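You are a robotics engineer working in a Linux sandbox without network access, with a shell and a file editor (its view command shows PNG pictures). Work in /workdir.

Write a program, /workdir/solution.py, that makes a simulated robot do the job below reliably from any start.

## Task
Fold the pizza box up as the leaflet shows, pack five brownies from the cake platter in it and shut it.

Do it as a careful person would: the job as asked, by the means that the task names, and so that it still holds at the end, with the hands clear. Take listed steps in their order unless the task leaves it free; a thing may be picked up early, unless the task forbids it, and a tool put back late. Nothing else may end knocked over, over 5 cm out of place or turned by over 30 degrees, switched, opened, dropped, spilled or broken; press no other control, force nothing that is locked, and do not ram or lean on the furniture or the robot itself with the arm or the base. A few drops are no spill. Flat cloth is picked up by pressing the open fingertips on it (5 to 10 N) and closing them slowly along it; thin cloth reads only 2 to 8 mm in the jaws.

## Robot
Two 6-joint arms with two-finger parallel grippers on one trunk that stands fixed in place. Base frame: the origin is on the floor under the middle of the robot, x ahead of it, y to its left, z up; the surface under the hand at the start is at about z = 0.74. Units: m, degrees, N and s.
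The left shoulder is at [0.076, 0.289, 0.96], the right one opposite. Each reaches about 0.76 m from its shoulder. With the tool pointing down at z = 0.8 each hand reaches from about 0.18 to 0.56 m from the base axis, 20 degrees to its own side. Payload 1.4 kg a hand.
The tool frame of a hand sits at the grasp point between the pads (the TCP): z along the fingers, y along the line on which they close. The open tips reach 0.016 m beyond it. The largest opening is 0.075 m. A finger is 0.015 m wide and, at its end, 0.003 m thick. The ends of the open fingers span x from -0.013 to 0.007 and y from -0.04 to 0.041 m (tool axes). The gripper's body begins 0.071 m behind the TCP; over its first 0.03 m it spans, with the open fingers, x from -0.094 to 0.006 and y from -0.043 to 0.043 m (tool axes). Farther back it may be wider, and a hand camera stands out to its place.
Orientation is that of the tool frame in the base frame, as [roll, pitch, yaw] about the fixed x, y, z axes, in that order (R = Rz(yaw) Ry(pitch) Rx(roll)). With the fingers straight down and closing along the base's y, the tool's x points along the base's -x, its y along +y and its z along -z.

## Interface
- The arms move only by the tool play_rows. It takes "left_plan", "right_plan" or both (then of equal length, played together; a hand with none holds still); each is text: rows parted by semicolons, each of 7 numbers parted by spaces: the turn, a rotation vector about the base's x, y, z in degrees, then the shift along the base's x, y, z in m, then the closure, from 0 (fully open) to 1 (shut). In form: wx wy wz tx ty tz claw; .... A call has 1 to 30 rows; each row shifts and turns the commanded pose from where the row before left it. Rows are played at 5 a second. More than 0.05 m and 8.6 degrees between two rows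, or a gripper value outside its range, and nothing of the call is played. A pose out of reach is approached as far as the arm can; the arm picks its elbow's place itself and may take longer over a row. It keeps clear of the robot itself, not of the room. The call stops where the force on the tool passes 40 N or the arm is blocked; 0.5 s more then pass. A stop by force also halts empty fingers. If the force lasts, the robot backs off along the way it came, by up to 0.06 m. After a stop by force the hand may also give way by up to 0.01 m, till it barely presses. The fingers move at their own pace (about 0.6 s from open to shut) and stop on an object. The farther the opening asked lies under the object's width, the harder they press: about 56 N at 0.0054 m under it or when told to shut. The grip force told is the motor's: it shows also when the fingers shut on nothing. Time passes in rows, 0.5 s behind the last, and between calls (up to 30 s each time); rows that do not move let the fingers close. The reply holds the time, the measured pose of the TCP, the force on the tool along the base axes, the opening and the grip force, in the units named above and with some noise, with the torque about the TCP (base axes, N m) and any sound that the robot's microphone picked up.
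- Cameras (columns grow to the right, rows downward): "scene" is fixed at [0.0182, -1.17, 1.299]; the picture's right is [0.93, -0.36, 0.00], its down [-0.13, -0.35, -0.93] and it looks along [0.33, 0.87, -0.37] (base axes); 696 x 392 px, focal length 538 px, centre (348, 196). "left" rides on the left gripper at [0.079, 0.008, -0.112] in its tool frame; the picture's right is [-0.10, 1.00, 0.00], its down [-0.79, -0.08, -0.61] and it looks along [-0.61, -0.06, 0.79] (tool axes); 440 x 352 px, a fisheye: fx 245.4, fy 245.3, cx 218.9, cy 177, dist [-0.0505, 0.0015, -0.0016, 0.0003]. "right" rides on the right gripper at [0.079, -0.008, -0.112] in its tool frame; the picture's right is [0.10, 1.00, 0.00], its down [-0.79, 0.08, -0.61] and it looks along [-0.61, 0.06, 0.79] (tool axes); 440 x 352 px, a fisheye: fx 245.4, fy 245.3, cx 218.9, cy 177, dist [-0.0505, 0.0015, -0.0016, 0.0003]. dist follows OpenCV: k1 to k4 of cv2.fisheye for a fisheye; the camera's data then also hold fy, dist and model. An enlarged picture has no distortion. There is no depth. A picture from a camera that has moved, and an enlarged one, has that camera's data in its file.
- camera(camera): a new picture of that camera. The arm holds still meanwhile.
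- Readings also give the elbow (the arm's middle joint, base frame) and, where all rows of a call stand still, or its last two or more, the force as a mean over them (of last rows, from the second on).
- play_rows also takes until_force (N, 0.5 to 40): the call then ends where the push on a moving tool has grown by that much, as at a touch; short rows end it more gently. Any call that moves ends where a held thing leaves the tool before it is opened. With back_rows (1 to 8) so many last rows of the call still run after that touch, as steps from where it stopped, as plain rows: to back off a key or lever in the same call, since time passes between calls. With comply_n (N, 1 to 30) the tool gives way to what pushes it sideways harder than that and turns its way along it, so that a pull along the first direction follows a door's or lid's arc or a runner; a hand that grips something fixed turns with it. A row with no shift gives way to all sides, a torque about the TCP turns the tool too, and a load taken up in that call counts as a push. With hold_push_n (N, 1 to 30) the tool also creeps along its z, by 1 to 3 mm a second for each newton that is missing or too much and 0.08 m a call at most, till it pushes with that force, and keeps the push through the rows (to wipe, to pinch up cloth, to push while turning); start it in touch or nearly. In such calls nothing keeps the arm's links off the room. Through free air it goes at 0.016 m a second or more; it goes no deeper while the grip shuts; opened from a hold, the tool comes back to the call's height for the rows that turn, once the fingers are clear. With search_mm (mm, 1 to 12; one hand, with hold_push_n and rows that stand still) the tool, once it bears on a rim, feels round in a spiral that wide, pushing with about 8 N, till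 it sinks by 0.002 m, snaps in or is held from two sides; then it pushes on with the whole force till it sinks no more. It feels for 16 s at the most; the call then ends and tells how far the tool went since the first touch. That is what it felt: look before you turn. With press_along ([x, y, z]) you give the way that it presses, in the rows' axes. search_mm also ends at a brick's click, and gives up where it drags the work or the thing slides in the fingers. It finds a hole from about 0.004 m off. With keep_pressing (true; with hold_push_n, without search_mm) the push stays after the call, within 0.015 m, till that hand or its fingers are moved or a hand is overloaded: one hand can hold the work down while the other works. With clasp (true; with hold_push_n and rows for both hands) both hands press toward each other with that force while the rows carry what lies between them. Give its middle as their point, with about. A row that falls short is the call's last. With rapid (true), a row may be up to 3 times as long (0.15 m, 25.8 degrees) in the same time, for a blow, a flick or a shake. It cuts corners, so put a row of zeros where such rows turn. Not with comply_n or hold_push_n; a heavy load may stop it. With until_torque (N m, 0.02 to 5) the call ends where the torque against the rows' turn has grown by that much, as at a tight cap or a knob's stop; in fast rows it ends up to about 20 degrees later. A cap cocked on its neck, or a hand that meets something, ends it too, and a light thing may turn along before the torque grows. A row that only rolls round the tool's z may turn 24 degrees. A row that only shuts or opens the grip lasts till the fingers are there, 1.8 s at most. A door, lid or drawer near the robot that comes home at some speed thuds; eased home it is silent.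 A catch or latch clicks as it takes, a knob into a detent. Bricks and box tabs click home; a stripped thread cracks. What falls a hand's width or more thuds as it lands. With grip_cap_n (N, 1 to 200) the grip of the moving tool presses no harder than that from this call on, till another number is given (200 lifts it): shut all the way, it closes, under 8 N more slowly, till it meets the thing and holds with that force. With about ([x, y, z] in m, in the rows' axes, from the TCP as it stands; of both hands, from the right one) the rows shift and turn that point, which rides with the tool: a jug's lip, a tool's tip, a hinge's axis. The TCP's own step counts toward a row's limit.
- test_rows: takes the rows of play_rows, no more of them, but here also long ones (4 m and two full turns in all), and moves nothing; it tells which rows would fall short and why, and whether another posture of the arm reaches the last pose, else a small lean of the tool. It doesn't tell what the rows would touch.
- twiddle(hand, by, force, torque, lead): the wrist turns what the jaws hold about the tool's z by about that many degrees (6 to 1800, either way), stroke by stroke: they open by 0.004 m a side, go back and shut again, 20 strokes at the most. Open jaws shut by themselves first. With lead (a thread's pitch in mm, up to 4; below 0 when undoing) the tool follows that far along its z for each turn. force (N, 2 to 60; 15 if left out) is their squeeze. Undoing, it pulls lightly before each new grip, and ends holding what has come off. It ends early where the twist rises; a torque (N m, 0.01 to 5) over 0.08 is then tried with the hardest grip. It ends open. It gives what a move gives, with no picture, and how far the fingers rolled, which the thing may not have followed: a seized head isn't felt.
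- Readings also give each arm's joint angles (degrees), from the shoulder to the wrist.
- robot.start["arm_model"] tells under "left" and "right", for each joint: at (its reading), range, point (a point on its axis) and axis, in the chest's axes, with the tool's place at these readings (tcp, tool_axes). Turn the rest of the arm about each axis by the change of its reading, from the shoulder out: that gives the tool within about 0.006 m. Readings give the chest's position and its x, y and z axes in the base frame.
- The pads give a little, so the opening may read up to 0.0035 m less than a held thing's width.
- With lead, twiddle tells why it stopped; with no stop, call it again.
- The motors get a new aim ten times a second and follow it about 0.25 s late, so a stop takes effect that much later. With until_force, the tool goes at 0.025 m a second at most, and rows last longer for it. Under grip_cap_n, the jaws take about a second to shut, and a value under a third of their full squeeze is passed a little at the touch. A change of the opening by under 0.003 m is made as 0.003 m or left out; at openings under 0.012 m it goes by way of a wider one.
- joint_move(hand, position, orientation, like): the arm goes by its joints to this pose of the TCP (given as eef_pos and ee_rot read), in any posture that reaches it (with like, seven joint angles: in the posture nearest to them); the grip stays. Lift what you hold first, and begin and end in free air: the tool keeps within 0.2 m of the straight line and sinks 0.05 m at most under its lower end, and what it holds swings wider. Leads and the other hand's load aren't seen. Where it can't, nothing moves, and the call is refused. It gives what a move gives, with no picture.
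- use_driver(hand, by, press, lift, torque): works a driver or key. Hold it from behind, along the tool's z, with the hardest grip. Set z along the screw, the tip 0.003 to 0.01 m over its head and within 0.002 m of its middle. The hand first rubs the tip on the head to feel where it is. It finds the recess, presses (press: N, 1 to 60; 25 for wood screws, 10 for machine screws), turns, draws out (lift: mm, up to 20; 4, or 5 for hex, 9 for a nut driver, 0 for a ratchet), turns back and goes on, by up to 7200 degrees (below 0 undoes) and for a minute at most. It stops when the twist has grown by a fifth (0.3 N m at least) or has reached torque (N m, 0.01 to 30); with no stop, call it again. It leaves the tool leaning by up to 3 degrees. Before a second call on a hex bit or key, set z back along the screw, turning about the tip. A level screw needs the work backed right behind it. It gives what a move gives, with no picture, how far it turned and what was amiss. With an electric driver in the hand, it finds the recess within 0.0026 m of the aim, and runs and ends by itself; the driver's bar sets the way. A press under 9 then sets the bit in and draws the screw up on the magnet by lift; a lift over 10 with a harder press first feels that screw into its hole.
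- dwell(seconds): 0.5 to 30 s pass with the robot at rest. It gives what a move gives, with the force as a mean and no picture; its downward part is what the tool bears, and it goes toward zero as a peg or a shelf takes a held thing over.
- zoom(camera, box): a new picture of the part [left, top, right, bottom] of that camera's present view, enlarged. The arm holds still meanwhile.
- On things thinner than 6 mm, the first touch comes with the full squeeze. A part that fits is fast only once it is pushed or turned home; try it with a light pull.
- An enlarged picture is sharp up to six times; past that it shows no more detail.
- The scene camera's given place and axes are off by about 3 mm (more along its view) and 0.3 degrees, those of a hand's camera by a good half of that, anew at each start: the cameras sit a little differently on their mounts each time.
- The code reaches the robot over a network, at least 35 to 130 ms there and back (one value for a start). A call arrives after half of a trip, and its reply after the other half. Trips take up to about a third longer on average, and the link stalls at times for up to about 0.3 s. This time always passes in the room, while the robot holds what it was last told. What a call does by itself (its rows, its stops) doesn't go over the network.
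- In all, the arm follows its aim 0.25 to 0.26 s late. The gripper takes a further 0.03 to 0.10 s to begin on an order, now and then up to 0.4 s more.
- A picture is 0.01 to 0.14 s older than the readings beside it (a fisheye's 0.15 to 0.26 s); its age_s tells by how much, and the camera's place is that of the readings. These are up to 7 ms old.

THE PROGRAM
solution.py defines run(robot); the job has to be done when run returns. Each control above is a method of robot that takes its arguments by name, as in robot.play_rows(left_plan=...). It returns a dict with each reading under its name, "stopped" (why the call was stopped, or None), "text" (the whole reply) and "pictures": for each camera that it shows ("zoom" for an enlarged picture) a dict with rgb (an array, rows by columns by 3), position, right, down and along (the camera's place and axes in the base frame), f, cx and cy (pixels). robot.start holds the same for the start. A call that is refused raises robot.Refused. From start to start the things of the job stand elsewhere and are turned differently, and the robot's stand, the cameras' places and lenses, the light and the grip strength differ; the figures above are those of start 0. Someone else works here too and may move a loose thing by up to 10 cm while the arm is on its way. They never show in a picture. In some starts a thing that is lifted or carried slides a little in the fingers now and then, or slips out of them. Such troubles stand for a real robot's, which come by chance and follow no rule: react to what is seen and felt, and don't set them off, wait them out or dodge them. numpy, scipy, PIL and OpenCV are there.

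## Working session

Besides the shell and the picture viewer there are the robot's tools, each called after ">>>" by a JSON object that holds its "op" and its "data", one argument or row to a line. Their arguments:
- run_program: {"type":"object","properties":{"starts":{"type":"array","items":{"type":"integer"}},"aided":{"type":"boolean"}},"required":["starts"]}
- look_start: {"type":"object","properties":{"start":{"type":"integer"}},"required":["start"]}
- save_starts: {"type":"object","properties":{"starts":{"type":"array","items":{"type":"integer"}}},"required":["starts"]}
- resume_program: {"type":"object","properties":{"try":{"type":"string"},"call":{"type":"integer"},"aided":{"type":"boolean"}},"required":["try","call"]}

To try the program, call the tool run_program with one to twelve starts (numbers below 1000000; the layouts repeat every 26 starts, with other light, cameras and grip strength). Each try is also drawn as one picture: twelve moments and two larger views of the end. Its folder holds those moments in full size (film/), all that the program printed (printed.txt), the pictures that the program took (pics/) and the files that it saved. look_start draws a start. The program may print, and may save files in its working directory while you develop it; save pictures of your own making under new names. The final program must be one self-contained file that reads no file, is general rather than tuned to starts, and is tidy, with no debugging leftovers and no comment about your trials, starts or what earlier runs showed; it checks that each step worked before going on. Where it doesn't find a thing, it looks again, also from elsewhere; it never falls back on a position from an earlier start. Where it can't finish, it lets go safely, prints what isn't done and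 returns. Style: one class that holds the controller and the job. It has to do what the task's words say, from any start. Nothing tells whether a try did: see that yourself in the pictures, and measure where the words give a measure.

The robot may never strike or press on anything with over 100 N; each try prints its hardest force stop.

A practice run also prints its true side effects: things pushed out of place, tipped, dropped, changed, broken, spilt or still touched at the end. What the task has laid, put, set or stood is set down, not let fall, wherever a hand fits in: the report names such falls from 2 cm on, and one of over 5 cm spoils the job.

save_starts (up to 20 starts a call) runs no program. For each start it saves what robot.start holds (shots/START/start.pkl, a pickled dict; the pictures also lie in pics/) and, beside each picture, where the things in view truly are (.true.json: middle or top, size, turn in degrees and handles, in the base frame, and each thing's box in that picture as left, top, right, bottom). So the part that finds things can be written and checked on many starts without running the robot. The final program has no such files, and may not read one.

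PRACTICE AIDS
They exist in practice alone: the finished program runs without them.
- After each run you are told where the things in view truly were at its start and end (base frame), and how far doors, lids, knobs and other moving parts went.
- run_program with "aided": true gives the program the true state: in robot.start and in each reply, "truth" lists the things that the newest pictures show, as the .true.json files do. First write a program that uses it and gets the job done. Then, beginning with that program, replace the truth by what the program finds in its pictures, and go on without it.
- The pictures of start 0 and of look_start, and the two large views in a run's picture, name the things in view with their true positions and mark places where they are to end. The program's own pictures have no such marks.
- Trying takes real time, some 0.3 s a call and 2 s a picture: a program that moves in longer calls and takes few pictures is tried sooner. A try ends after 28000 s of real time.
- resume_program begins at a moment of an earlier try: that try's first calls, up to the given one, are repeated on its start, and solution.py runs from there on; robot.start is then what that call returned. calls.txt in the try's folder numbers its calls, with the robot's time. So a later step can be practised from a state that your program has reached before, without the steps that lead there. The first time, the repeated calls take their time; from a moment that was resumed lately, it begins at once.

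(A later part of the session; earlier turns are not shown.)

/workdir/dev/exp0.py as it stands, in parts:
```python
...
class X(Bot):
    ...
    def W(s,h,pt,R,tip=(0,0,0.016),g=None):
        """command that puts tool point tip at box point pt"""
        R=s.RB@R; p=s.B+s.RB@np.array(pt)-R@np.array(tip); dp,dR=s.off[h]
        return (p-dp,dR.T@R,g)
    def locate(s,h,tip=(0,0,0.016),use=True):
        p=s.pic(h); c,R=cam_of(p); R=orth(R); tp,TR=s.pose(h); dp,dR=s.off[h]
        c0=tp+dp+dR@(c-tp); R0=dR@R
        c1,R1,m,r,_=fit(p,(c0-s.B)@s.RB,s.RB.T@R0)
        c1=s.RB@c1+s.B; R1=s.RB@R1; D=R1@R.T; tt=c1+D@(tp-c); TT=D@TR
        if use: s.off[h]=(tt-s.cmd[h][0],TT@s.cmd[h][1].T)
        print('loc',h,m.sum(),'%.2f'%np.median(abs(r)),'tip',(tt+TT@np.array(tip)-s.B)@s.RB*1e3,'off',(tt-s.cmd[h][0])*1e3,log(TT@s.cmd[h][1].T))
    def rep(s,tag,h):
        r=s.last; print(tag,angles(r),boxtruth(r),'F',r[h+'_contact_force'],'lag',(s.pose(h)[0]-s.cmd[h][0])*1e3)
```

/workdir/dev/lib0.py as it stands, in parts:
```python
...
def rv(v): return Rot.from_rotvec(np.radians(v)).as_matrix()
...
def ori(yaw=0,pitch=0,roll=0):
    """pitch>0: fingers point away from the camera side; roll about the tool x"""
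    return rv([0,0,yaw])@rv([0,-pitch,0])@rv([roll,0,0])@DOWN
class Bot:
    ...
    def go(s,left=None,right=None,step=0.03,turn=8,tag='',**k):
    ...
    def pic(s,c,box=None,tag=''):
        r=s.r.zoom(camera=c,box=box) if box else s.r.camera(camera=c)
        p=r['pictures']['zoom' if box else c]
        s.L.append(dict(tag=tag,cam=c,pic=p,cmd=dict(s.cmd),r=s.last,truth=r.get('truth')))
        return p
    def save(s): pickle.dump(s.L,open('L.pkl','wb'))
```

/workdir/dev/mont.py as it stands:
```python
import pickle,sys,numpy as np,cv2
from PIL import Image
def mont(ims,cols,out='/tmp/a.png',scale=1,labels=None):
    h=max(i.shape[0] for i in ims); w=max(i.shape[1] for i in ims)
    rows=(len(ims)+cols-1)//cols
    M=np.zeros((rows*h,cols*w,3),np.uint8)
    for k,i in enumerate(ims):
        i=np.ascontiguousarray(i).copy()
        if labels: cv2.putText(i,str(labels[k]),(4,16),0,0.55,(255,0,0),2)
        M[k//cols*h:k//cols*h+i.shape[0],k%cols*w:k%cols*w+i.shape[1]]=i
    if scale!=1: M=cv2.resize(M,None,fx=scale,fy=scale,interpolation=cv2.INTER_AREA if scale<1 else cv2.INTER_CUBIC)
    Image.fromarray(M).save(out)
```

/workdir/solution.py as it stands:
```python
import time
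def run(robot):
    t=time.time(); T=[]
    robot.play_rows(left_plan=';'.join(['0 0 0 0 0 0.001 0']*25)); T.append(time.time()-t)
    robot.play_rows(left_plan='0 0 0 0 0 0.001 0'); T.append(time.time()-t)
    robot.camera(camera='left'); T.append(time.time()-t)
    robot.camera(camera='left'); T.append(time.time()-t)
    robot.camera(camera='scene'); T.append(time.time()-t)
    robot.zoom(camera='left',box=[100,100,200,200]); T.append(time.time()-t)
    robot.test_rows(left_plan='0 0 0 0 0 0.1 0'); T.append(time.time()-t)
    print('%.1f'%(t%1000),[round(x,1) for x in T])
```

```bash
cd /workdir && cat dev/vis0.py dev/exp0.py dev/kin0.py dev/show.py; cat /tmp/e.py
```

```text
import numpy as np, cv2
from scipy.spatial.transform import Rotation as Rot
from scipy.ndimage import map_coordinates
def mir(p): return [(-x,y) for x,y in p][::-1]
def sym(p): return p+mir(p)
half=[(0.028+0.007,0.2075),(0.037,0.2105),(0.070,0.2105),(0.072,0.2075),(0.094,0.2075),(0.094,0.1535),(0.098,0.1535),(0.098,0.1),(0.0995,0.1),(0.0995,0.1597),(0.136,0.1597),(0.146,0.140),(0.146,0.0995),(0.148,0.0995),(0.148,-0.0995),(0.146,-0.0995),(0.146,-0.137),(0.136,-0.157),(0.0995,-0.157),(0.0995,-0.1),(0.097,-0.1),(0.097,-0.1535),(0.0935,-0.1535),(0.0935,-0.159),(0.101,-0.1605),(0.109,-0.1655),(0.118,-0.1745),(0.1275,-0.1885),(0.1355,-0.205),(0.1355,-0.322),(0.0935,-0.3395),(0.0935,-0.3467),(0.088,-0.3467),(0.076,-0.3887)]
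OUT=np.array(sym(half))
def cam_of(p):
    return np.array(p['position'],float),np.stack([p['right'],p['down'],p['along']],1)
def orth(R):
    u,_,v=np.linalg.svd(R); return u@v
def proj(p,Q):
    r=np.hypot(Q[...,0],Q[...,1])+1e-12
    if p.get('model')=='fisheye':
        th=np.arctan2(r,Q[...,2]); k=p['dist']; t2=th*th
        d=th*(1+t2*(k[0]+t2*(k[1]+t2*(k[2]+t2*k[3]))))/r
    else: d=1/np.maximum(Q[...,2],1e-6)
    return np.stack([p['f']*Q[...,0]*d+p['cx'],p.get('fy',p['f'])*Q[...,1]*d+p['cy']],-1)
def cardness(rgb):
    f=rgb.astype(np.float32)+4
    return (f[...,0]-f[...,2])/(f[...,0]+f[...,2])
def samples(step=0.004):
    P=[];T=[]
    for a,b in zip(OUT,np.roll(OUT,-1,0)):
        L=np.linalg.norm(b-a)
        if L<0.007: continue
        if 0.096<abs(a[0])<0.1 and 0.096<abs(b[0])<0.1: continue
        n=max(1,int(L/step))
        for t in (np.arange(n)+.5)/n: P.append(a+t*(b-a)); T.append((b-a)/L)
    return np.array(P),np.array(T)
SP,ST=samples()
def fit(p,c,R,half_px=0.0):
    """c,R: camera in box frame (z=0 table)"""
    rgb=p['rgb']; lum=cv2.GaussianBlur(rgb[...,0].astype(np.float32)-rgb[...,2]*0.6,(0,0),0.6); cd=cardness(cv2.GaussianBlur(rgb,(0,0),1))
    g=rgb.max(2).astype(np.float32)
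    P=np.c_[SP,np.full(len(SP),0.003)]; N=np.c_[-ST[:,1],ST[:,0],np.zeros(len(SP))]
    for rad in (30,30,20,12,8,5,3,3,2):
        u=proj(p,(P-c)@R); t=proj(p,(P+0.001*np.c_[ST,np.zeros(len(SP))]-c)@R)-u; t/=np.linalg.norm(t,axis=1,keepdims=True)
        n=np.c_[-t[:,1],t[:,0]]; n*=np.sign(((proj(p,(P+0.001*N-c)@R)-u)*n).sum(1))[:,None]
        s=np.arange(-rad-3,rad+3.01,0.5); xy=u[:,None]+s[None,:,None]*n[:,None]-half_px
        S=lambda im:map_coordinates(im,[xy[...,1],xy[...,0]],order=1,cval=0)
        v=S(lum); d=v[:,4:-8]-v[:,8:-4]; C=S(cd); G=S(g)
        ok=(C[:,:-12]>0.15)&(C[:,12:]<0.12)&(G[:,12:]>75)
        d=d*ok; k=d.argmax(1); m=(d.max(1)>12)&(k>0)&(k<d.shape[1]-1); k=np.clip(k,1,d.shape[1]-2); i=np.arange(len(k))
        d=v[:,4:-8]-v[:,8:-4]
        den=d[i,k-1]-2*d[i,k]+d[i,k+1]; off=s[k+6]+0.5*np.clip(0.5*(d[i,k-1]-d[i,k+1])/np.minimum(den,-1e-3),-1,1)
        tgt=u+off[:,None]*n
        for it in range(4):
            f=lambda x:((proj(p,(P-c-x[:3])@(Rot.from_rotvec(x[3:]).as_matrix()@R))-tgt)*n).sum(1)[m]
            r=f(np.zeros(6)); J=np.stack([(f(e*1e-5)-r)/1e-5 for e in np.eye(6)],1)
            w=1/(1+(r/(rad/4))**2)
            x=-np.linalg.solve(J.T@(J*w[:,None])+np.diag([1e4]*3+[2e2]*3),J.T@(w*r))
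            c=c+x[:3]; R=Rot.from_rotvec(x[3:]).as_matrix()@R
    return c,R,m,r,tgt
np.set_printoptions(precision=1,suppress=True,linewidth=200)
def angles(r):
    return {t['name'][10:]:t['now'] for t in r.get('truth',[]) if 'now' in t and abs(t['now'])>=1}
def boxtruth(r):
    t=[t for t in r['truth'] if t['name']=='pizza box']
    return (t[0]['centre'],t[0]['yaw'],t[0]['tilt']) if t else None
class X(Bot):
    def __init__(s,robot,B=None,yaw=None):
        super().__init__(robot)
        if B is None:
            c,y,_=boxtruth(robot.start); B=c[:2]; yaw=y+180
        s.B=np.array([B[0],B[1],0.74]); s.RB=rv([0,0,yaw]); s.off={h:(np.zeros(3),np.eye(3)) for h in s.cmd}
    def W(s,h,pt,R,tip=(0,0,0.016),g=None):
        """command that puts tool point tip at box point pt"""
        R=s.RB@R; p=s.B+s.RB@np.array(pt)-R@np.array(tip); dp,dR=s.off[h]
        return (p-dp,dR.T@R,g)
    def locate(s,h,tip=(0,0,0.016),use=True):
        p=s.pic(h); c,R=cam_of(p); R=orth(R); tp,TR=s.pose(h); dp,dR=s.off[h]
        c0=tp+dp+dR@(c-tp); R0=dR@R
        c1,R1,m,r,_=fit(p,(c0-s.B)@s.RB,s.RB.T@R0)
        c1=s.RB@c1+s.B; R1=s.RB@R1; D=R1@R.T; tt=c1+D@(tp-c); TT=D@TR
        if use: s.off[h]=(tt-s.cmd[h][0],TT@s.cmd[h][1].T)
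        print('loc',h,m.sum(),'%.2f'%np.median(abs(r)),'tip',(tt+TT@np.array(tip)-s.B)@s.RB*1e3,'off',(tt-s.cmd[h][0])*1e3,log(TT@s.cmd[h][1].T))
    def rep(s,tag,h):
        r=s.last; print(tag,angles(r),boxtruth(r),'F',r[h+'_contact_force'],'lag',(s.pose(h)[0]-s.cmd[h][0])*1e3)
import numpy as np
from scipy.spatial.transform import Rotation as Rot
def axrot(a,t):
    K=np.array([[0,-a[2],a[1]],[a[2],0,-a[0]],[-a[1],a[0],0]]); return np.eye(3)+np.sin(t)*K+(1-np.cos(t))*K@K
class Kin:
    def __init__(s,start,h):
        m=start['arm_model'][h]; k=[0,1,3,4,5,6]; ch=np.array(start['chest position'])
        s.at=np.radians(m['at'])[k]; s.lim=np.radians(m['range'])[k]; s.pt=np.array(m['point'])[k]+ch
        s.ax=np.array(m['axis'])[k]; s.ax/=np.linalg.norm(s.ax,axis=1)[:,None]
        s.tcp=np.array(m['tcp'])+ch; u,_,v=np.linalg.svd(np.array(m['tool_axes']).T); s.R=u@v
    def fk(s,q):
        R=np.eye(3); t=np.zeros(3); P=[];A=[]
        for i in range(6):
            P.append(R@s.pt[i]+t); A.append(R@s.ax[i]); Q=axrot(s.ax[i],q[i]-s.at[i])
            t=t+R@(s.pt[i]-Q@s.pt[i]); R=R@Q
        p=R@s.tcp+t; P=np.array(P);A=np.array(A)
        return p,R@s.R,np.r_[np.cross(A,p-P).T,A.T],P
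    def ik(s,p,R,q=None,margin=0):
        q=s.at.copy() if q is None else q.copy()
        for i in range(60):
            p0,R0,J,_=s.fk(q); e=np.r_[p-p0,0.2*Rot.from_matrix(R@R0.T).as_rotvec()]
            if np.linalg.norm(e)<1e-4: break
            J[3:]*=0.2; d=J.T@np.linalg.solve(J@J.T+1e-4*np.eye(6),e); d*=min(1,0.4/np.abs(d).max())
            q=np.clip(q+d,s.lim[:,0]+margin,s.lim[:,1]-margin)
        return q,np.linalg.norm(e)
import sys,glob; sys.path.insert(0,'/workdir/dev')
from mont import *
d=sorted(glob.glob('/workdir/runs/*'))[-1] if sys.argv[1]=='last' else glob.glob('/workdir/runs/%s*'%sys.argv[1])[0]
L=[e for e in pickle.load(open(d+'/L.pkl','rb')) if 'pic' in e]
idx=eval('list(range(len(L)))[%s]'%sys.argv[2]) if ':' in sys.argv[2] else eval('[%s]'%sys.argv[2])
mont([L[i]['pic']['rgb'] for i in idx],int(sys.argv[3]) if len(sys.argv)>3 else 4,scale=float(sys.argv[4]) if len(sys.argv)>4 else 0.8,labels=['%d %s'%(i,L[i]['tag']) for i in idx])
def run(robot):
    b=X(robot); h='right'
    def st(t): b.rep(t,h); print('   grip',b.last['right_grip_width'],b.last['right_gripper_force'],b.last['time_s'])
    b.off[h]=(np.array([0.006,-0.009,0.0]),rv([-2.4,0.5,-0.5]))
    def P(rho,w,z=-0.035,x=-0.082,g=None): return b.W(h,[x,-0.03,z],rv([0,rho,0])@ori(90),(0,-w/2,0.016),g)
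    W=lambda: b.last['right_grip_width']
    b.go(right=[P(-3,0.075,0.03,g=0)]); b.go(right=[P(-3,0.075)],step=0.02); st('down')
    for k in range(4):
        b.go(right=[(None,None,0.5)],grip_cap_n=12); st('pinch'); w=W()
        if w<0.042: break
        b.go(right=[P(22,w)],turn=6); st('stroke'); b.pic(h)
        b.go(right=[(None,None,0),P(12,0.075),P(-3,0.075)],grip_cap_n=200); st('level')
        if angles(b.last).get('right side',0)>40: break
    if angles(b.last).get('right side',0)<30: return b.save()
    b.go(right=[P(0,0.06,-0.02,g=0.2),P(0,0.045,-0.02,g=0.4),P(0,0.03,-0.015,-0.086,0.6),P(3,0.015,-0.01,-0.09,0.8),P(5,0.003,-0.005,-0.094,0.9)],step=0.005); 
    b.go(right=[(None,None,1)],grip_cap_n=15); st('clamp'); b.pic(h)
    for rho in (10,18):
        b.go(right=[(None,None,1),P(rho,0.003,-0.005,-0.094,1)]); st('over')
        b.go(right=[(None,None,0.5),P(rho,0.035,0.008,-0.078)]); st('free')
    b.pic(h)
    b.go(right=[P(0,0.003,0.01,-0.095),(None,None,1)]); st('clamp')
    b.go(right=[P(0,0.003,0.05,-0.095,1)]); st('lift'); b.pic('scene',[230,170,450,300])
    b.go(right=[P(0,0.003,0.10,-0.095,1)]); st('lift'); b.pic('scene',[230,170,450,300])
    b.go(right=[P(0,0.003,0.0,-0.095,1)]); st('down')
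    b.go(right=[(None,None,0.5),P(0,0.035,0.12,-0.078)]); st('free'); b.pic(h)
    b.last=robot.dwell(seconds=5); st('dwell')
    b.save()
```

View /workdir/dev/leaflet.png

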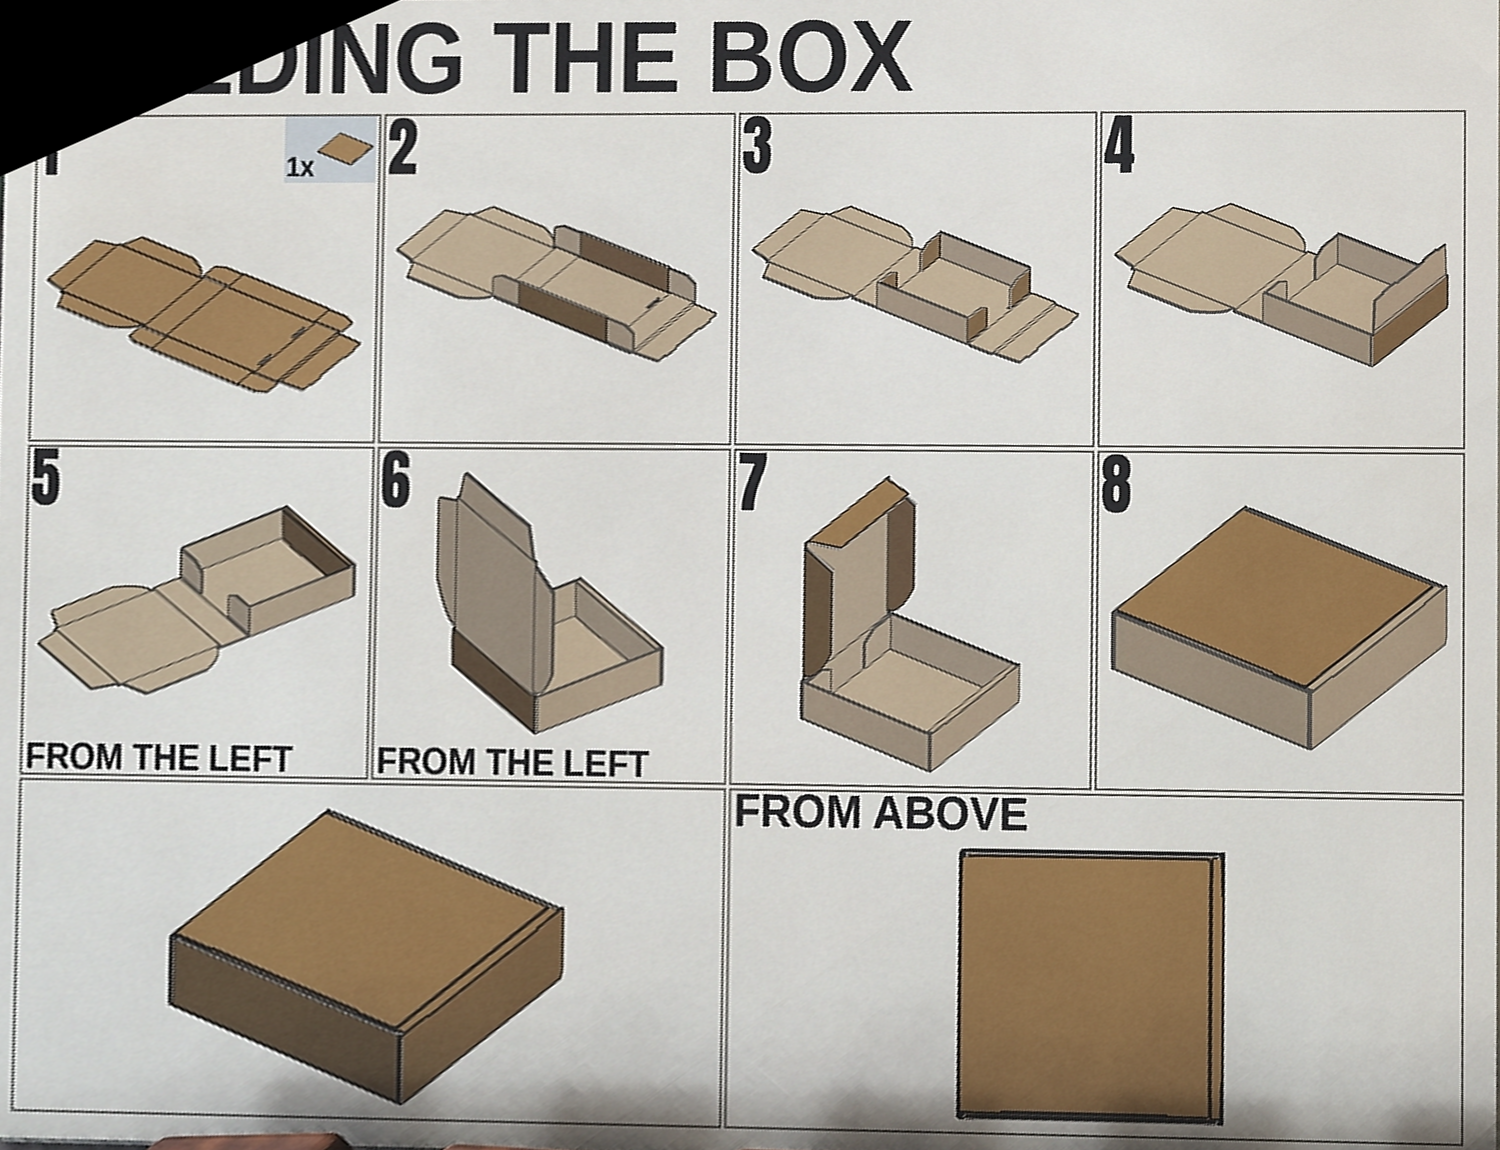

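View /workdir/start0/pics/000_scene.png

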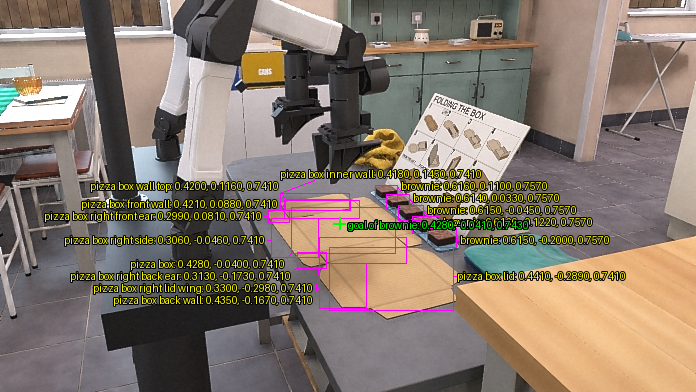

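```bash
cd /workdir && python3 - <<'E'
import json,glob
for s in range(26):
    T={}
    for f in glob.glob(f'shots/{s}/pics/*.true.json')+glob.glob(f'shots/{s}/*.true.json'):
        j=json.load(open(f)); j=j if isinstance(j,list) else j.get('things',j)
        for t in j:
            T.setdefault(t['name'],[]).append(t)
    b=T.get('pizza box',[{}])[0]; br=[t['centre'] for t in T.get('brownie',[])]
    print(s,b.get('centre'),b.get('yaw'),'br',round(sum(c[0] for c in br)/max(1,len(br)),3),min(c[1] for c in br),max(c[1] for c in br))
E
tail -5 runs/014_start6/calls.txt | cut -c1-200; ls runs/014_start6
```

```text
0 [0.428, -0.04, 0.741] -177.0 br 0.615 -0.2 0.11
1 [0.325, -0.022, 0.741] 175.0 br 0.565 -0.15 0.16
2 [0.351, -0.021, 0.741] 173.0 br 0.562 -0.241 0.069
3 [0.379, -0.087, 0.741] 165.0 br 0.615 -0.2 0.11
4 [0.474, 0.182, 0.741] 177.0 br 0.665 -0.1 0.21
5 [0.426, -0.003, 0.741] -179.0 br 0.615 -0.2 0.11
6 [0.28, -0.1, 0.741] -169.0 br 0.515 -0.25 0.06
7 [0.446, 0.147, 0.741] 180.0 br 0.665 -0.1 0.21
8 [0.287, -0.085, 0.741] 171.0 br 0.515 -0.25 0.06
9 [0.357, 0.06, 0.741] -178.0 br 0.565 -0.1 0.21
10 [0.449, 0.012, 0.741] -172.0 br 0.665 -0.15 0.16
11 [0.392, -0.055, 0.741] 168.0 br 0.615 -0.25 0.06
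12 [0.377, 0.054, 0.741] -174.0 br 0.565 -0.1 0.21
13 [0.476, -0.11, 0.741] 174.0 br 0.715 -0.25 0.06
14 [0.338, -0.104, 0.741] 168.0 br 0.562 -0.244 0.066
15 [0.395, 0.103, 0.741] 157.0 br 0.615 -0.15 0.16
16 [0.37, 0.018, 0.741] -167.0 br 0.615 -0.15 0.16
17 [0.391, -0.064, 0.741] -167.0 br 0.615 -0.2 0.11
18 [0.406, 0.026, 0.741] 170.0 br 0.61 -0.141 0.169
19 [0.327, -0.082, 0.741] 174.0 br 0.565 -0.2 0.11
20 [0.376, 0.053, 0.741] -179.0 br 0.615 -0.15 0.16
21 [0.449, -0.026, 0.741] -179.0 br 0.665 -0.25 0.06
22 [0.32, 0.05, 0.741] 170.0 br 0.515 -0.2 0.11
23 [0.452, 0.036, 0.741] 173.0 br 0.665 -0.1 0.21
24 [0.446, -0.017, 0.741] 164.0 br 0.665 -0.25 0.06
25 [0.44, -0.189, 0.741] -170.0 br 0.665 -0.3 0.01
3 6.4 s camera
4 6.5 s camera
5 6.6 s camera
6 6.6 s zoom
7 6.7 s test_rows
calls.txt
film
film.png
pics
printed.txt
solution.py
```

```bash
cd /workdir
cat > /tmp/e.py <<'E'
import os
def run(robot):
    print(os.getcwd())
    b=X(robot); h='right'
    v=int(abs(robot.start['pictures']['scene']['position'][0])*1e4)%4
    lean,comp=[(10,0.020),(22,0.020),(10,0.032),(25,0.012)][v]; print('variant',lean,comp)
    def st(t): b.rep(t,h)
    R=rv([0,-lean,0])@ori(90); tip=(0,0.0375,0.016)
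    P=lambda x,z,y=-0.02: b.W(h,[x,y,z],R,tip,0)
    RH=ori(-90,25); H=lambda z: b.W('left',[0.05,0.03,z],RH,g=1)
    b.go(left=[H(0.12)],right=[P(-0.165,0.10)]); b.locate('left'); b.locate(h,tip)
    b.go(left=[H(0.03)],right=[P(-0.165,0.025)]); b.locate('left'); b.locate(h,tip)
    b.go(left=[H(-0.04)],right=[P(-0.165,-0.010)],step=0.015); st('down'); b.rep('hold','left')
    b.go(right=[P(-0.148+comp,-0.008)],step=0.008); st('edge'); b.pic(h)
    r=0.0516-comp
    def A(a):
        a=np.radians(a); rr=r+(0.04-r)*min(1,a/1.3)
        return P(-0.0964-rr*np.cos(a),0.0516*np.sin(min(a,1.0))*0.95)
    for a in (10,25,45,70,90):
        b.go(right=[A(a)],step=0.008); st('a%d'%a)
    b.pic(h)
    for x in (-0.088,-0.080,-0.072,-0.064):
        b.go(right=[P(x,0.035)],step=0.008); st('over')
        b.go(right=[P(-0.13,0.035)],step=0.02); st('  free')
    b.pic(h); b.pic('scene',[230,130,480,300])
    b.last=robot.dwell(seconds=5); st('dwell')
    b.save()
E
cat dev/lib0.py dev/vis0.py dev/exp0.py /tmp/e.py > solution.py
```

```text
(no output)
```

>>> {"op": "run_program", "data": {
  "starts": [5,31,57,83],
  "aided": true
}}

```text
start 5: the program ran to its end; ended at 31 s after 26 calls; force stops 0; side effects: bake box is still touched; picture: runs/015_start5/film.png
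truly, at the start (base frame, m): pizza box middle [0.426, -0.003, 0.741], turned -179.0 degrees; brownie middle [0.616, 0.11, 0.757], turned -87.0 degrees; pizza box inside top [0.426, -0.005, 0.743], turned -179.0 degrees; brownie middle [0.616, -0.122, 0.757], turned -88.0 degrees; brownie middle [0.615, -0.2, 0.757], turned -87.0 degrees; brownie middle [0.614, 0.033, 0.757], turned -92.0 degrees; brownie middle [0.615, -0.045, 0.757], turned -91.0 degrees; pizza box right back ear middle [0.307, -0.133, 0.741], turned to 0.0 degrees (shut 90.0, open 0.0); pizza box right front ear middle [0.3, 0.121, 0.741], turned to -0.0 degrees (shut 90.0, open 0.0); pizza box right lid wing middle [0.32, -0.259, 0.741], turned to 0.0 degrees (shut 90.0, open 0.0); pizza box right side middle [0.303, -0.006, 0.741], turned to 0.0 degrees (shut 90.0, open 0.0); pizza box back wall middle [0.429, -0.13, 0.741], turned to -0.0 degrees (shut 90.0, open 0.0); pizza box lid middle [0.432, -0.252, 0.741], turned to 0.0 degrees (shut 90.0, open 0.0); pizza box front wall middle [0.422, 0.124, 0.741], turned to -0.0 degrees (shut 90.0, open 0.0); pizza box wall top middle [0.422, 0.153, 0.741], turned to -0.0 degrees (shut 90.0, open 0.0); pizza box inner wall middle [0.421, 0.181, 0.741], turned to 0.0 degrees (shut 90.0, open 0.0)
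truly, at the end (base frame, m): pizza box middle [0.426, -0.004, 0.741], turned -179.0 degrees; brownie middle [0.616, 0.11, 0.757], turned -87.0 degrees; pizza box inside top [0.426, -0.006, 0.743], turned -179.0 degrees; brownie middle [0.616, -0.122, 0.757], turned -88.0 degrees; brownie middle [0.615, -0.2, 0.757], turned -87.0 degrees; brownie middle [0.614, 0.033, 0.757], turned -92.0 degrees; brownie middle [0.615, -0.045, 0.757], turned -91.0 degrees; pizza box right side middle [0.304, -0.007, 0.741], turned to 0.0 degrees (shut 90.0, open 0.0); pizza box left side middle [0.548, -0.001, 0.742], turned to 0.0 degrees (shut 90.0, open 0.0); pizza box front wall middle [0.423, 0.123, 0.742], turned to 0.0 degrees (shut 90.0, open 0.0); pizza box left front ear middle [0.545, 0.127, 0.742], turned to 0.0 degrees (shut 90.0, open 0.0); pizza box right back ear middle [0.307, -0.134, 0.742], turned to 0.0 degrees (shut 90.0, open 0.0); pizza box wall top middle [0.422, 0.152, 0.742], turned to -0.0 degrees (shut 90.0, open 0.0); pizza box inner wall middle [0.421, 0.181, 0.742], turned to -0.0 degrees (shut 90.0, open 0.0); cake platter middle [0.615, -0.045, 0.743], turned -90.0 degrees; pizza box right front ear middle [0.301, 0.12, 0.742], turned to 0.0 degrees (shut 90.0, open 0.0)
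truly, parts that move: pizza box right back ear turns from 90 (shut) to 0 (open) degrees: 0 at the start, 0 to 0 on the way, 0 at the end; pizza box right front ear turns from 90 (shut) to 0 (open) degrees: -0 at the start, -0 to -0 on the way, 0 at the end; pizza box right lid wing turns from 90 (shut) to 0 (open) degrees: 0 at the start, 0 to 0 on the way, 0 at the end; pizza box right side turns from 90 (shut) to 0 (open) degrees: 0 at the start, 0 to 0 on the way, 0 at the end; pizza box back wall turns from 90 (shut) to 0 (open) degrees: -0 at the start, -0 to -0 on the way, 0 at the end; pizza box lid turns from 90 (shut) to 0 (open) degrees: 0 at the start, 0 to 0 on the way, 0 at the end; pizza box front wall turns from 90 (shut) to 0 (open) degrees: -0 at the start, -0 to -0 on the way, 0 at the end; pizza box wall top turns from 90 (shut) to 0 (open) degrees: -0 at the start, -0 to -0 on the way, -0 at the end
/workdir/runs/015_start5
variant 25 0.012
loc left 247 0.08 tip [ 48.4  36.1 118.1] off [-1.2  6.4 -2. ] [-1.2  3.1  2. ]
loc right 203 0.16 tip [-160.8  -26.9  100.5] off [ 4.8 -7.   0.1] [-1.2  0.9 -1.5]
loc left 202 0.09 tip [54.7 35.  36.6] off [ 3.6 11.7  4.5] [-2.   3.6  2.1]
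loc right 152 0.09 tip [-163.2  -19.3   25.2] off [ 6.6 -6.2  0.3] [-1.2  0.9 -1.6]
down {} ([0.426, -0.003, 0.741], -179.0, 0) F [-2.5, -0.1, 8.0] lag [ 1.   2.  14.5]
hold {} ([0.426, -0.003, 0.741], -179.0, 0) F [-5.2, 6.0, 18.9] lag [ 6.1  1.4 50.4]
edge {} ([0.426, -0.003, 0.741], -179.0, 0) F [-8.7, -0.1, 11.7] lag [-22.4   1.2  10.1]
a10 {} ([0.426, -0.003, 0.741], -179.0, 0) F [-1.3, -1.4, -0.2] lag [-8.5 -2.4 -3.2]
a25 {} ([0.426, -0.003, 0.741], -179.0, 0) F [0.1, 0.7, -1.4] lag [-6.3 -1.3 -8.9]
a45 {} ([0.426, -0.003, 0.741], -179.0, 0) F [-0.4, -0.7, -1.0] lag [-5.7 -1.9 -8.5]
a70 {} ([0.426, -0.003, 0.741], -179.0, 0) F [-0.4, -0.8, -0.3] lag [-4.4 -2.3 -5.5]
a90 {} ([0.426, -0.004, 0.741], -179.0, 0) F [-1.0, -1.1, -0.5] lag [-1.5  0.3  3.5]
over {} ([0.426, -0.004, 0.741], -179.0, 0) F [-0.2, -2.1, 0.2] lag [-3.  -2.2  2.2]
  free {} ([0.426, -0.004, 0.741], -179.0, 0) F [-0.2, 1.7, 0.1] lag [-0.3 -0.8 -2.5]
over {} ([0.426, -0.004, 0.741], -179.0, 0) F [-1.0, -0.6, -0.8] lag [-2.6 -0.1  4. ]
  free {} ([0.426, -0.004, 0.741], -179.0, 0) F [0.3, 1.5, 0.1] lag [-0.6 -2.3 -3.3]
over {} ([0.426, -0.004, 0.741], -179.0, 0) F [-0.8, -1.1, 0.1] lag [-3.5 -1.   2.4]
  free {} ([0.426, -0.004, 0.741], -179.0, 0) F [0.6, 0.6, -0.3] lag [ 0.4 -0.7 -4. ]
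over {} ([0.426, -0.004, 0.741], -179.0, 0) F [-0.5, -2.3, 0.3] lag [-10.3   0.1   2.9]
  free {} ([0.426, -0.004, 0.741], -179.0, 0) F [0.8, 2.4, -0.4] lag [-7.9 -1.6 -4.4]
dwell {} ([0.426, -0.004, 0.741], -179.0, 0) F [1.3, 1.9, -1.8] lag [-8.5 -1.3 -4.7]

start 31: the program ran to its end; ended at 32 s after 26 calls; force stops 0; side effects: bake box is still touched; picture: runs/015_start31/film.png
truly, at the start (base frame, m): pizza box middle [0.426, -0.003, 0.741], turned -179.0 degrees; brownie middle [0.616, 0.11, 0.757], turned -87.0 degrees; pizza box inside top [0.426, -0.005, 0.743], turned -179.0 degrees; brownie middle [0.616, -0.122, 0.757], turned -88.0 degrees; brownie middle [0.615, -0.2, 0.757], turned -87.0 degrees; brownie middle [0.614, 0.033, 0.757], turned -92.0 degrees; brownie middle [0.615, -0.045, 0.757], turned -91.0 degrees; pizza box right front ear middle [0.3, 0.121, 0.741], turned to -0.0 degrees (shut 90.0, open 0.0); pizza box right back ear middle [0.307, -0.133, 0.741], turned to 0.0 degrees (shut 90.0, open 0.0); pizza box right lid wing middle [0.32, -0.259, 0.741], turned to 0.0 degrees (shut 90.0, open 0.0); pizza box wall top middle [0.422, 0.153, 0.741], turned to -0.0 degrees (shut 90.0, open 0.0); pizza box front wall middle [0.422, 0.124, 0.741], turned to -0.0 degrees (shut 90.0, open 0.0); pizza box inner wall middle [0.421, 0.181, 0.741], turned to 0.0 degrees (shut 90.0, open 0.0); pizza box back wall middle [0.429, -0.13, 0.741], turned to -0.0 degrees (shut 90.0, open 0.0); pizza box right side middle [0.303, -0.006, 0.741], turned to 0.0 degrees (shut 90.0, open 0.0); pizza box lid middle [0.432, -0.252, 0.741], turned to 0.0 degrees (shut 90.0, open 0.0)
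truly, at the end (base frame, m): pizza box middle [0.428, -0.005, 0.741], turned -178.0 degrees; brownie middle [0.616, 0.11, 0.757], turned -87.0 degrees; pizza box inside top [0.428, -0.007, 0.743], turned -178.0 degrees; brownie middle [0.616, -0.122, 0.757], turned -88.0 degrees; brownie middle [0.615, -0.2, 0.757], turned -87.0 degrees; brownie middle [0.614, 0.033, 0.757], turned -92.0 degrees; brownie middle [0.615, -0.045, 0.757], turned -91.0 degrees; pizza box right side middle [0.306, -0.008, 0.742], turned to 0.4 degrees (shut 90.0, open 0.0); pizza box left side middle [0.55, -0.001, 0.742], turned to 0.0 degrees (shut 90.0, open 0.0); pizza box front wall middle [0.424, 0.122, 0.742], turned to 0.0 degrees (shut 90.0, open 0.0); pizza box left front ear middle [0.546, 0.126, 0.742], turned to 0.0 degrees (shut 90.0, open 0.0); pizza box right back ear middle [0.309, -0.135, 0.742], turned to 0.0 degrees (shut 90.0, open 0.0); pizza box wall top middle [0.423, 0.151, 0.742], turned to -0.0 degrees (shut 90.0, open 0.0); cake platter middle [0.615, -0.045, 0.743], turned -90.0 degrees; pizza box inner wall middle [0.422, 0.18, 0.742], turned to -0.0 degrees (shut 90.0, open 0.0); pizza box right front ear middle [0.302, 0.119, 0.742], turned to -0.0 degrees (shut 90.0, open 0.0)
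truly, parts that move: pizza box right front ear turns from 90 (shut) to 0 (open) degrees: -0 at the start, -0 to -0 on the way, -0 at the end; pizza box right back ear turns from 90 (shut) to 0 (open) degrees: 0 at the start, 0 to 0 on the way, 0 at the end; pizza box right lid wing turns from 90 (shut) to 0 (open) degrees: 0 at the start, 0 to 0 on the way, 0 at the end; pizza box wall top turns from 90 (shut) to 0 (open) degrees: -0 at the start, -0 to -0 on the way, -0 at the end; pizza box front wall turns from 90 (shut) to 0 (open) degrees: -0 at the start, -0 to -0 on the way, 0 at the end; pizza box inner wall turns from 90 (shut) to 0 (open) degrees: 0 at the start, 0 to 0 on the way, -0 at the end; pizza box back wall turns from 90 (shut) to 0 (open) degrees: -0 at the start, -0 to -0 on the way, 0 at the end; pizza box right side turns from 90 (shut) to 0 (open) degrees: 0 at the start, 0 to 0.4 on the way, 0.4 at the end
/workdir/runs/015_start31
variant 10 0.032
loc left 258 0.07 tip [ 45.4  37.3 122.4] off [-4.1  7.5  2.3] [-1.   3.1  1.3]
loc right 192 0.27 tip [-161.7  -27.1  106.4] off [ 3.7 -7.6  6. ] [-0.7  0.6 -1.4]
loc left 201 0.08 tip [56.9 33.9 35.2] off [ 2.8 11.7  7.4] [-1.9  3.7  1.8]
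loc right 88 0.10 tip [-162.3  -19.1   22.8] off [ 6.5 -7.   3.7] [ 0.1  0.9 -1.4]
down {} ([0.426, -0.003, 0.741], -179.0, 0) F [-0.8, -1.0, 6.9] lag [ 2.2  2.3 16.2]
hold {} ([0.426, -0.003, 0.741], -179.0, 0) F [-4.2, 6.2, 19.7] lag [ 7.9  1.5 53.2]
edge {} ([0.426, -0.003, 0.741], -179.0, 0) F [-7.5, 0.0, 8.3] lag [-37.9  -1.    8.5]
a10 {} ([0.426, -0.003, 0.741], -179.0, 0) F [-3.7, 0.7, 2.4] lag [-25.1  -3.5  -5.5]
a25 {} ([0.427, -0.004, 0.741], -178.0, 0) F [0.0, 0.6, -1.1] lag [-11.7  -6.1  -9.2]
a45 {} ([0.427, -0.004, 0.741], -178.0, 0) F [-0.9, 0.8, -0.2] lag [ -7.7  -1.8 -13.4]
a70 {} ([0.427, -0.004, 0.741], -178.0, 0) F [-0.1, 0.0, -0.3] lag [-16.9  -1.8 -19.9]
a90 {} ([0.427, -0.004, 0.741], -178.0, 0) F [-0.1, 0.0, -1.0] lag [-30.   -2.  -19.9]
over {} ([0.427, -0.004, 0.741], -178.0, 0) F [-0.3, 0.1, -1.0] lag [-38.3  -2.2 -13.6]
  free {} ([0.427, -0.005, 0.741], -178.0, 0) F [0.6, 0.7, -0.8] lag [-32.1  -2.2  -9.5]
over {} ([0.427, -0.005, 0.741], -178.0, 0) F [-1.6, -0.8, -0.3] lag [-42.6  -0.   -3.6]
  free {} ([0.427, -0.005, 0.741], -178.0, 0) F [0.8, -0.6, -0.9] lag [-40.4  -1.6  -8.3]
over {} ([0.427, -0.005, 0.741], -178.0, 0) F [-0.9, -1.2, -0.1] lag [-50.5  -0.8  -3.6]
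  free {} ([0.427, -0.005, 0.741], -178.0, 0) F [0.2, 0.5, -0.8] lag [-47.9  -2.6  -8.3]
over {} ([0.428, -0.005, 0.741], -178.0, 0) F [-0.6, -1.4, 0.1] lag [-57.9  -1.9  -3.4]
  free {} ([0.428, -0.005, 0.741], -178.0, 0) F [0.6, 1.3, -0.2] lag [-55.6  -3.2  -9.2]
dwell {} ([0.428, -0.005, 0.741], -178.0, 0) F [0.6, 1.8, -0.3] lag [-56.1  -3.2  -9.2]

start 57: the program ran to its end; ended at 32 s after 26 calls; force stops 0; side effects: bake box is still touched; picture: runs/015_start57/film.png
truly, at the start (base frame, m): pizza box middle [0.426, -0.003, 0.741], turned -179.0 degrees; brownie middle [0.616, 0.11, 0.757], turned -87.0 degrees; pizza box inside top [0.426, -0.005, 0.743], turned -179.0 degrees; brownie middle [0.616, -0.122, 0.757], turned -88.0 degrees; brownie middle [0.615, -0.2, 0.757], turned -87.0 degrees; brownie middle [0.614, 0.033, 0.757], turned -92.0 degrees; brownie middle [0.615, -0.045, 0.757], turned -91.0 degrees; pizza box right front ear middle [0.3, 0.121, 0.741], turned to -0.0 degrees (shut 90.0, open 0.0); pizza box front wall middle [0.422, 0.124, 0.741], turned to -0.0 degrees (shut 90.0, open 0.0); pizza box wall top middle [0.422, 0.153, 0.741], turned to -0.0 degrees (shut 90.0, open 0.0); pizza box inner wall middle [0.421, 0.181, 0.741], turned to 0.0 degrees (shut 90.0, open 0.0); pizza box right side middle [0.303, -0.007, 0.741], turned to 0.0 degrees (shut 90.0, open 0.0); pizza box lid flap middle [0.435, -0.37, 0.741], turned to 0.0 degrees (shut 90.0, open 0.0); pizza box right lid wing middle [0.32, -0.259, 0.741], turned to 0.0 degrees (shut 90.0, open 0.0); pizza box left front ear middle [0.544, 0.127, 0.741], turned to -0.0 degrees (shut 90.0, open 0.0); pizza box right back ear middle [0.307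, -0.133, 0.741], turned to 0.0 degrees (shut 90.0, open 0.0)
truly, at the end (base frame, m): pizza box middle [0.43, -0.007, 0.741], turned -178.0 degrees; brownie middle [0.616, 0.11, 0.757], turned -87.0 degrees; pizza box inside top [0.43, -0.009, 0.743], turned -178.0 degrees; brownie middle [0.616, -0.122, 0.757], turned -88.0 degrees; brownie middle [0.615, -0.2, 0.757], turned -87.0 degrees; brownie middle [0.614, 0.033, 0.757], turned -92.0 degrees; brownie middle [0.615, -0.045, 0.757], turned -91.0 degrees; pizza box right side middle [0.308, -0.011, 0.742], turned to 0.8 degrees (shut 90.0, open 0.0); pizza box left side middle [0.553, -0.003, 0.742], turned to 0.0 degrees (shut 90.0, open 0.0); pizza box front wall middle [0.426, 0.12, 0.742], turned to 0.0 degrees (shut 90.0, open 0.0); pizza box left front ear middle [0.548, 0.125, 0.742], turned to 0.0 degrees (shut 90.0, open 0.0); pizza box right back ear middle [0.313, -0.138, 0.742], turned to 0.0 degrees (shut 90.0, open 0.0); pizza box wall top middle [0.425, 0.149, 0.742], turned to -0.0 degrees (shut 90.0, open 0.0); cake platter middle [0.615, -0.045, 0.743], turned -90.0 degrees; pizza box inner wall middle [0.424, 0.178, 0.742], turned to -0.0 degrees (shut 90.0, open 0.0); pizza box right front ear middle [0.304, 0.117, 0.742], turned to 0.0 degrees (shut 90.0, open 0.0)
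truly, parts that move: pizza box right front ear turns from 90 (shut) to 0 (open) degrees: -0 at the start, -0 to -0 on the way, 0 at the end; pizza box front wall turns from 90 (shut) to 0 (open) degrees: -0 at the start, -0 to -0 on the way, 0 at the end; pizza box wall top turns from 90 (shut) to 0 (open) degrees: -0 at the start, -0 to -0 on the way, -0 at the end; pizza box inner wall turns from 90 (shut) to 0 (open) degrees: 0 at the start, 0 to 0 on the way, -0 at the end; pizza box right side turns from 90 (shut) to 0 (open) degrees: 0 at the start, 0 to 0.8 on the way, 0.8 at the end; pizza box lid flap turns from 90 (shut) to 0 (open) degrees: 0 at the start, 0 to 0 on the way, 0 at the end; pizza box right lid wing turns from 90 (shut) to 0 (open) degrees: 0 at the start, 0 to 0 on the way, 0 at the end; pizza box left front ear turns from 90 (shut) to 0 (open) degrees: -0 at the start, -0 to -0 on the way, 0 at the end
/workdir/runs/015_start57
variant 10 0.032
loc left 261 0.08 tip [ 43.5  39.9 119.9] off [-5.9 10.  -0.2] [-0.6  3.7  1.6]
loc right 208 0.11 tip [-164.4  -28.1   95.8] off [ 1.3 -8.4 -5.1] [-1.3  1.5 -1.3]
loc left 202 0.08 tip [58.4 31.5 39.1] off [ 2.4 11.9  8.9] [-1.6  3.8  1.9]
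loc right 141 0.07 tip [-159.5  -12.8   28.1] off [ 6.5 -1.4 -1.7] [-0.5  0.9 -1.2]
down {} ([0.426, -0.003, 0.741], -179.0, 0) F [-0.1, 1.1, 6.9] lag [ 3.1  5.3 11.1]
hold {} ([0.426, -0.003, 0.741], -179.0, 0) F [-5.9, 6.1, 20.3] lag [ 9.4  0.2 54.7]
edge {} ([0.426, -0.003, 0.741], -179.0, 0) F [-6.1, -1.6, 3.2] lag [-32.4   0.9   3.6]
a10 {} ([0.429, -0.006, 0.741], -178.0, 0) F [-2.3, 0.1, -0.5] lag [-19.   -3.5  -9.8]
a25 {} ([0.43, -0.006, 0.741], -178.0, 0) F [-0.4, 0.2, 0.2] lag [-8.4 -4.1 -8. ]
a45 {} ([0.43, -0.006, 0.741], -178.0, 0) F [-0.5, 0.1, -1.1] lag [ -7.1  -2.2 -16.8]
a70 {} ([0.43, -0.006, 0.741], -178.0, 0) F [-0.2, -0.7, -0.7] lag [-16.3  -2.4 -23.3]
a90 {} ([0.43, -0.006, 0.741], -178.0, 0) F [0.4, 0.7, -1.6] lag [-29.5  -2.5 -23.3]
over {} ([0.43, -0.006, 0.741], -178.0, 0) F [-0.7, -0.5, -1.0] lag [-37.5  -2.8 -16.9]
  free {} ([0.43, -0.007, 0.741], -178.0, 0) F [2.0, 0.7, 0.2] lag [-32.5  -1.5 -13.4]
over {} ([0.43, -0.007, 0.741], -178.0, 0) F [-0.4, -0.6, -0.4] lag [-41.7  -0.4  -7.7]
  free {} ([0.43, -0.007, 0.741], -178.0, 0) F [0.5, 1.8, -1.6] lag [-39.4  -1.3 -12.4]
over {} ([0.43, -0.007, 0.741], -178.0, 0) F [-1.2, -0.6, 0.4] lag [-49.5  -0.7  -7.2]
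  free {} ([0.43, -0.007, 0.741], -178.0, 0) F [0.8, 0.7, -0.2] lag [-47.7  -1.2 -11.8]
over {} ([0.43, -0.007, 0.741], -178.0, 0) F [-1.4, -1.3, -0.1] lag [-56.8  -0.6  -7.4]
  free {} ([0.43, -0.007, 0.741], -178.0, 0) F [0.7, 1.0, -0.7] lag [-55.1  -1.3 -12.6]
dwell {} ([0.43, -0.007, 0.741], -178.0, 0) F [1.3, 1.3, -0.3] lag [-55.5  -1.3 -12.6]

start 83: the program ran to its end; ended at 31 s after 26 calls; force stops 0; side effects: bake box is still touched; picture: runs/015_start83/film.png
truly, at the start (base frame, m): pizza box middle [0.426, -0.003, 0.741], turned -179.0 degrees; brownie middle [0.616, 0.11, 0.757], turned -87.0 degrees; pizza box inside top [0.426, -0.005, 0.743], turned -179.0 degrees; brownie middle [0.616, -0.122, 0.757], turned -88.0 degrees; brownie middle [0.615, -0.2, 0.757], turned -87.0 degrees; brownie middle [0.614, 0.033, 0.757], turned -92.0 degrees; brownie middle [0.615, -0.045, 0.757], turned -91.0 degrees; pizza box right front ear middle [0.3, 0.121, 0.741], turned to -0.0 degrees (shut 90.0, open 0.0); pizza box wall top middle [0.422, 0.153, 0.741], turned to -0.0 degrees (shut 90.0, open 0.0); pizza box front wall middle [0.422, 0.124, 0.741], turned to -0.0 degrees (shut 90.0, open 0.0); pizza box inner wall middle [0.421, 0.181, 0.741], turned to 0.0 degrees (shut 90.0, open 0.0); pizza box right side middle [0.303, -0.006, 0.741], turned to 0.0 degrees (shut 90.0, open 0.0); pizza box lid flap middle [0.435, -0.37, 0.741], turned to 0.0 degrees (shut 90.0, open 0.0); pizza box right lid wing middle [0.32, -0.259, 0.741], turned to 0.0 degrees (shut 90.0, open 0.0); pizza box left front ear middle [0.544, 0.127, 0.741], turned to -0.0 degrees (shut 90.0, open 0.0); pizza box lid middle [0.432, -0.252, 0.741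], turned to 0.0 degrees (shut 90.0, open 0.0)
truly, at the end (base frame, m): pizza box middle [0.43, -0.006, 0.741], turned -178.0 degrees; brownie middle [0.616, 0.11, 0.757], turned -87.0 degrees; pizza box inside top [0.43, -0.008, 0.743], turned -178.0 degrees; brownie middle [0.616, -0.122, 0.757], turned -88.0 degrees; brownie middle [0.615, -0.2, 0.757], turned -87.0 degrees; brownie middle [0.614, 0.033, 0.757], turned -92.0 degrees; brownie middle [0.615, -0.045, 0.757], turned -91.0 degrees; pizza box right side middle [0.308, -0.01, 0.742], turned to 1.3 degrees (shut 90.0, open 0.0); pizza box left side middle [0.552, -0.002, 0.742], turned to 0.0 degrees (shut 90.0, open 0.0); pizza box front wall middle [0.426, 0.121, 0.742], turned to 0.0 degrees (shut 90.0, open 0.0); pizza box right back ear middle [0.312, -0.137, 0.742], turned to 0.0 degrees (shut 90.0, open 0.0); pizza box left front ear middle [0.548, 0.125, 0.742], turned to 0.0 degrees (shut 90.0, open 0.0); pizza box wall top middle [0.425, 0.15, 0.742], turned to -0.0 degrees (shut 90.0, open 0.0); cake platter middle [0.615, -0.045, 0.743], turned -90.0 degrees; pizza box right front ear middle [0.304, 0.117, 0.742], turned to 0.0 degrees (shut 90.0, open 0.0); pizza box inner wall middle [0.424, 0.178, 0.742], turned to -0.0 degrees (shut 90.0, open 0.0)
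truly, parts that move: pizza box right front ear turns from 90 (shut) to 0 (open) degrees: -0 at the start, -0 to -0 on the way, 0 at the end; pizza box wall top turns from 90 (shut) to 0 (open) degrees: -0 at the start, -0 to -0 on the way, -0 at the end; pizza box front wall turns from 90 (shut) to 0 (open) degrees: -0 at the start, -0 to -0 on the way, 0 at the end; pizza box inner wall turns from 90 (shut) to 0 (open) degrees: 0 at the start, 0 to 0 on the way, -0 at the end; pizza box right side turns from 90 (shut) to 0 (open) degrees: 0 at the start, 0 to 1.3 on the way, 1.3 at the end; pizza box lid flap turns from 90 (shut) to 0 (open) degrees: 0 at the start, 0 to 0 on the way, 0 at the end; pizza box right lid wing turns from 90 (shut) to 0 (open) degrees: 0 at the start, 0 to 0 on the way, 0 at the end; pizza box left front ear turns from 90 (shut) to 0 (open) degrees: -0 at the start, -0 to -0 on the way, 0 at the end
/workdir/runs/015_start83
variant 10 0.032
loc left 265 0.07 tip [ 48.1  39.  118.6] off [-1.4  9.2 -1.5] [-0.8  3.2  1.3]
loc right 206 0.14 tip [-165.1  -31.1   97.8] off [  0.6 -11.3  -3.1] [-1.6  1.4 -1.3]
loc left 218 0.08 tip [54.4 35.7 40.9] off [ 2.9 15.3  9.2] [-1.7  3.7  2. ]
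loc right 93 0.10 tip [-160.4  -11.3   27.9] off [ 4.8 -2.9  0.3] [-1.1  0.7 -1.6]
down {} ([0.426, -0.003, 0.741], -179.0, 0) F [-0.6, 0.6, 6.7] lag [ 2.1  3.5 13.1]
hold {} ([0.426, -0.003, 0.741], -179.0, 0) F [-6.6, 7.1, 20.8] lag [ 5.9  0.4 55. ]
edge {} ([0.426, -0.003, 0.741], -179.0, 0) F [-6.9, -0.9, 7.8] lag [-35.9  -0.4   4.8]
a10 {} ([0.428, -0.005, 0.741], -178.0, 0) F [-2.0, -0.1, -0.9] lag [-21.4  -4.8  -8.3]
a25 {'right side': 1.3} ([0.429, -0.006, 0.741], -178.0, 0) F [0.2, -0.5, -0.6] lag [-11.6  -5.9 -11.6]
a45 {'right side': 1.3} ([0.429, -0.006, 0.741], -178.0, 0) F [-0.6, 0.6, -0.5] lag [-11.5  -5.7 -25.3]
a70 {'right side': 1.3} ([0.429, -0.006, 0.741], -178.0, 0) F [-0.3, 0.1, -0.7] lag [-20.7  -5.8 -31.7]
a90 {'right side': 1.3} ([0.429, -0.006, 0.741], -178.0, 0) F [-0.7, -0.2, -0.8] lag [-33.9  -6.1 -31.7]
over {'right side': 1.3} ([0.429, -0.006, 0.741], -178.0, 0) F [0.0, 0.6, -0.7] lag [-42.2  -6.1 -25.4]
  free {'right side': 1.3} ([0.429, -0.006, 0.741], -178.0, 0) F [0.6, 0.5, -0.4] lag [-32.1  -1.1 -20.9]
over {'right side': 1.3} ([0.43, -0.006, 0.741], -178.0, 0) F [0.1, -0.6, -0.1] lag [-41.4   0.4 -14.4]
  free {'right side': 1.3} ([0.43, -0.006, 0.741], -178.0, 0) F [0.7, 1.7, -1.8] lag [-40.6  -1.9 -20.3]
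over {'right side': 1.3} ([0.43, -0.006, 0.741], -178.0, 0) F [-1.0, -0.8, 1.0] lag [-49.9  -0.2 -13.8]
  free {'right side': 1.3} ([0.43, -0.006, 0.741], -178.0, 0) F [0.2, 0.1, -0.7] lag [-48.   -3.  -18.7]
over {'right side': 1.3} ([0.43, -0.006, 0.741], -178.0, 0) F [-1.9, -0.7, 0.1] lag [-57.4  -0.3 -13.7]
  free {'right side': 1.3} ([0.43, -0.006, 0.741], -178.0, 0) F [1.2, 0.9, 0.1] lag [-57.1  -2.7 -18.7]
dwell {'right side': 1.3} ([0.43, -0.006, 0.741], -178.0, 0) F [1.3, 1.7, 0.0] lag [-57.2  -2.5 -18.9]
```

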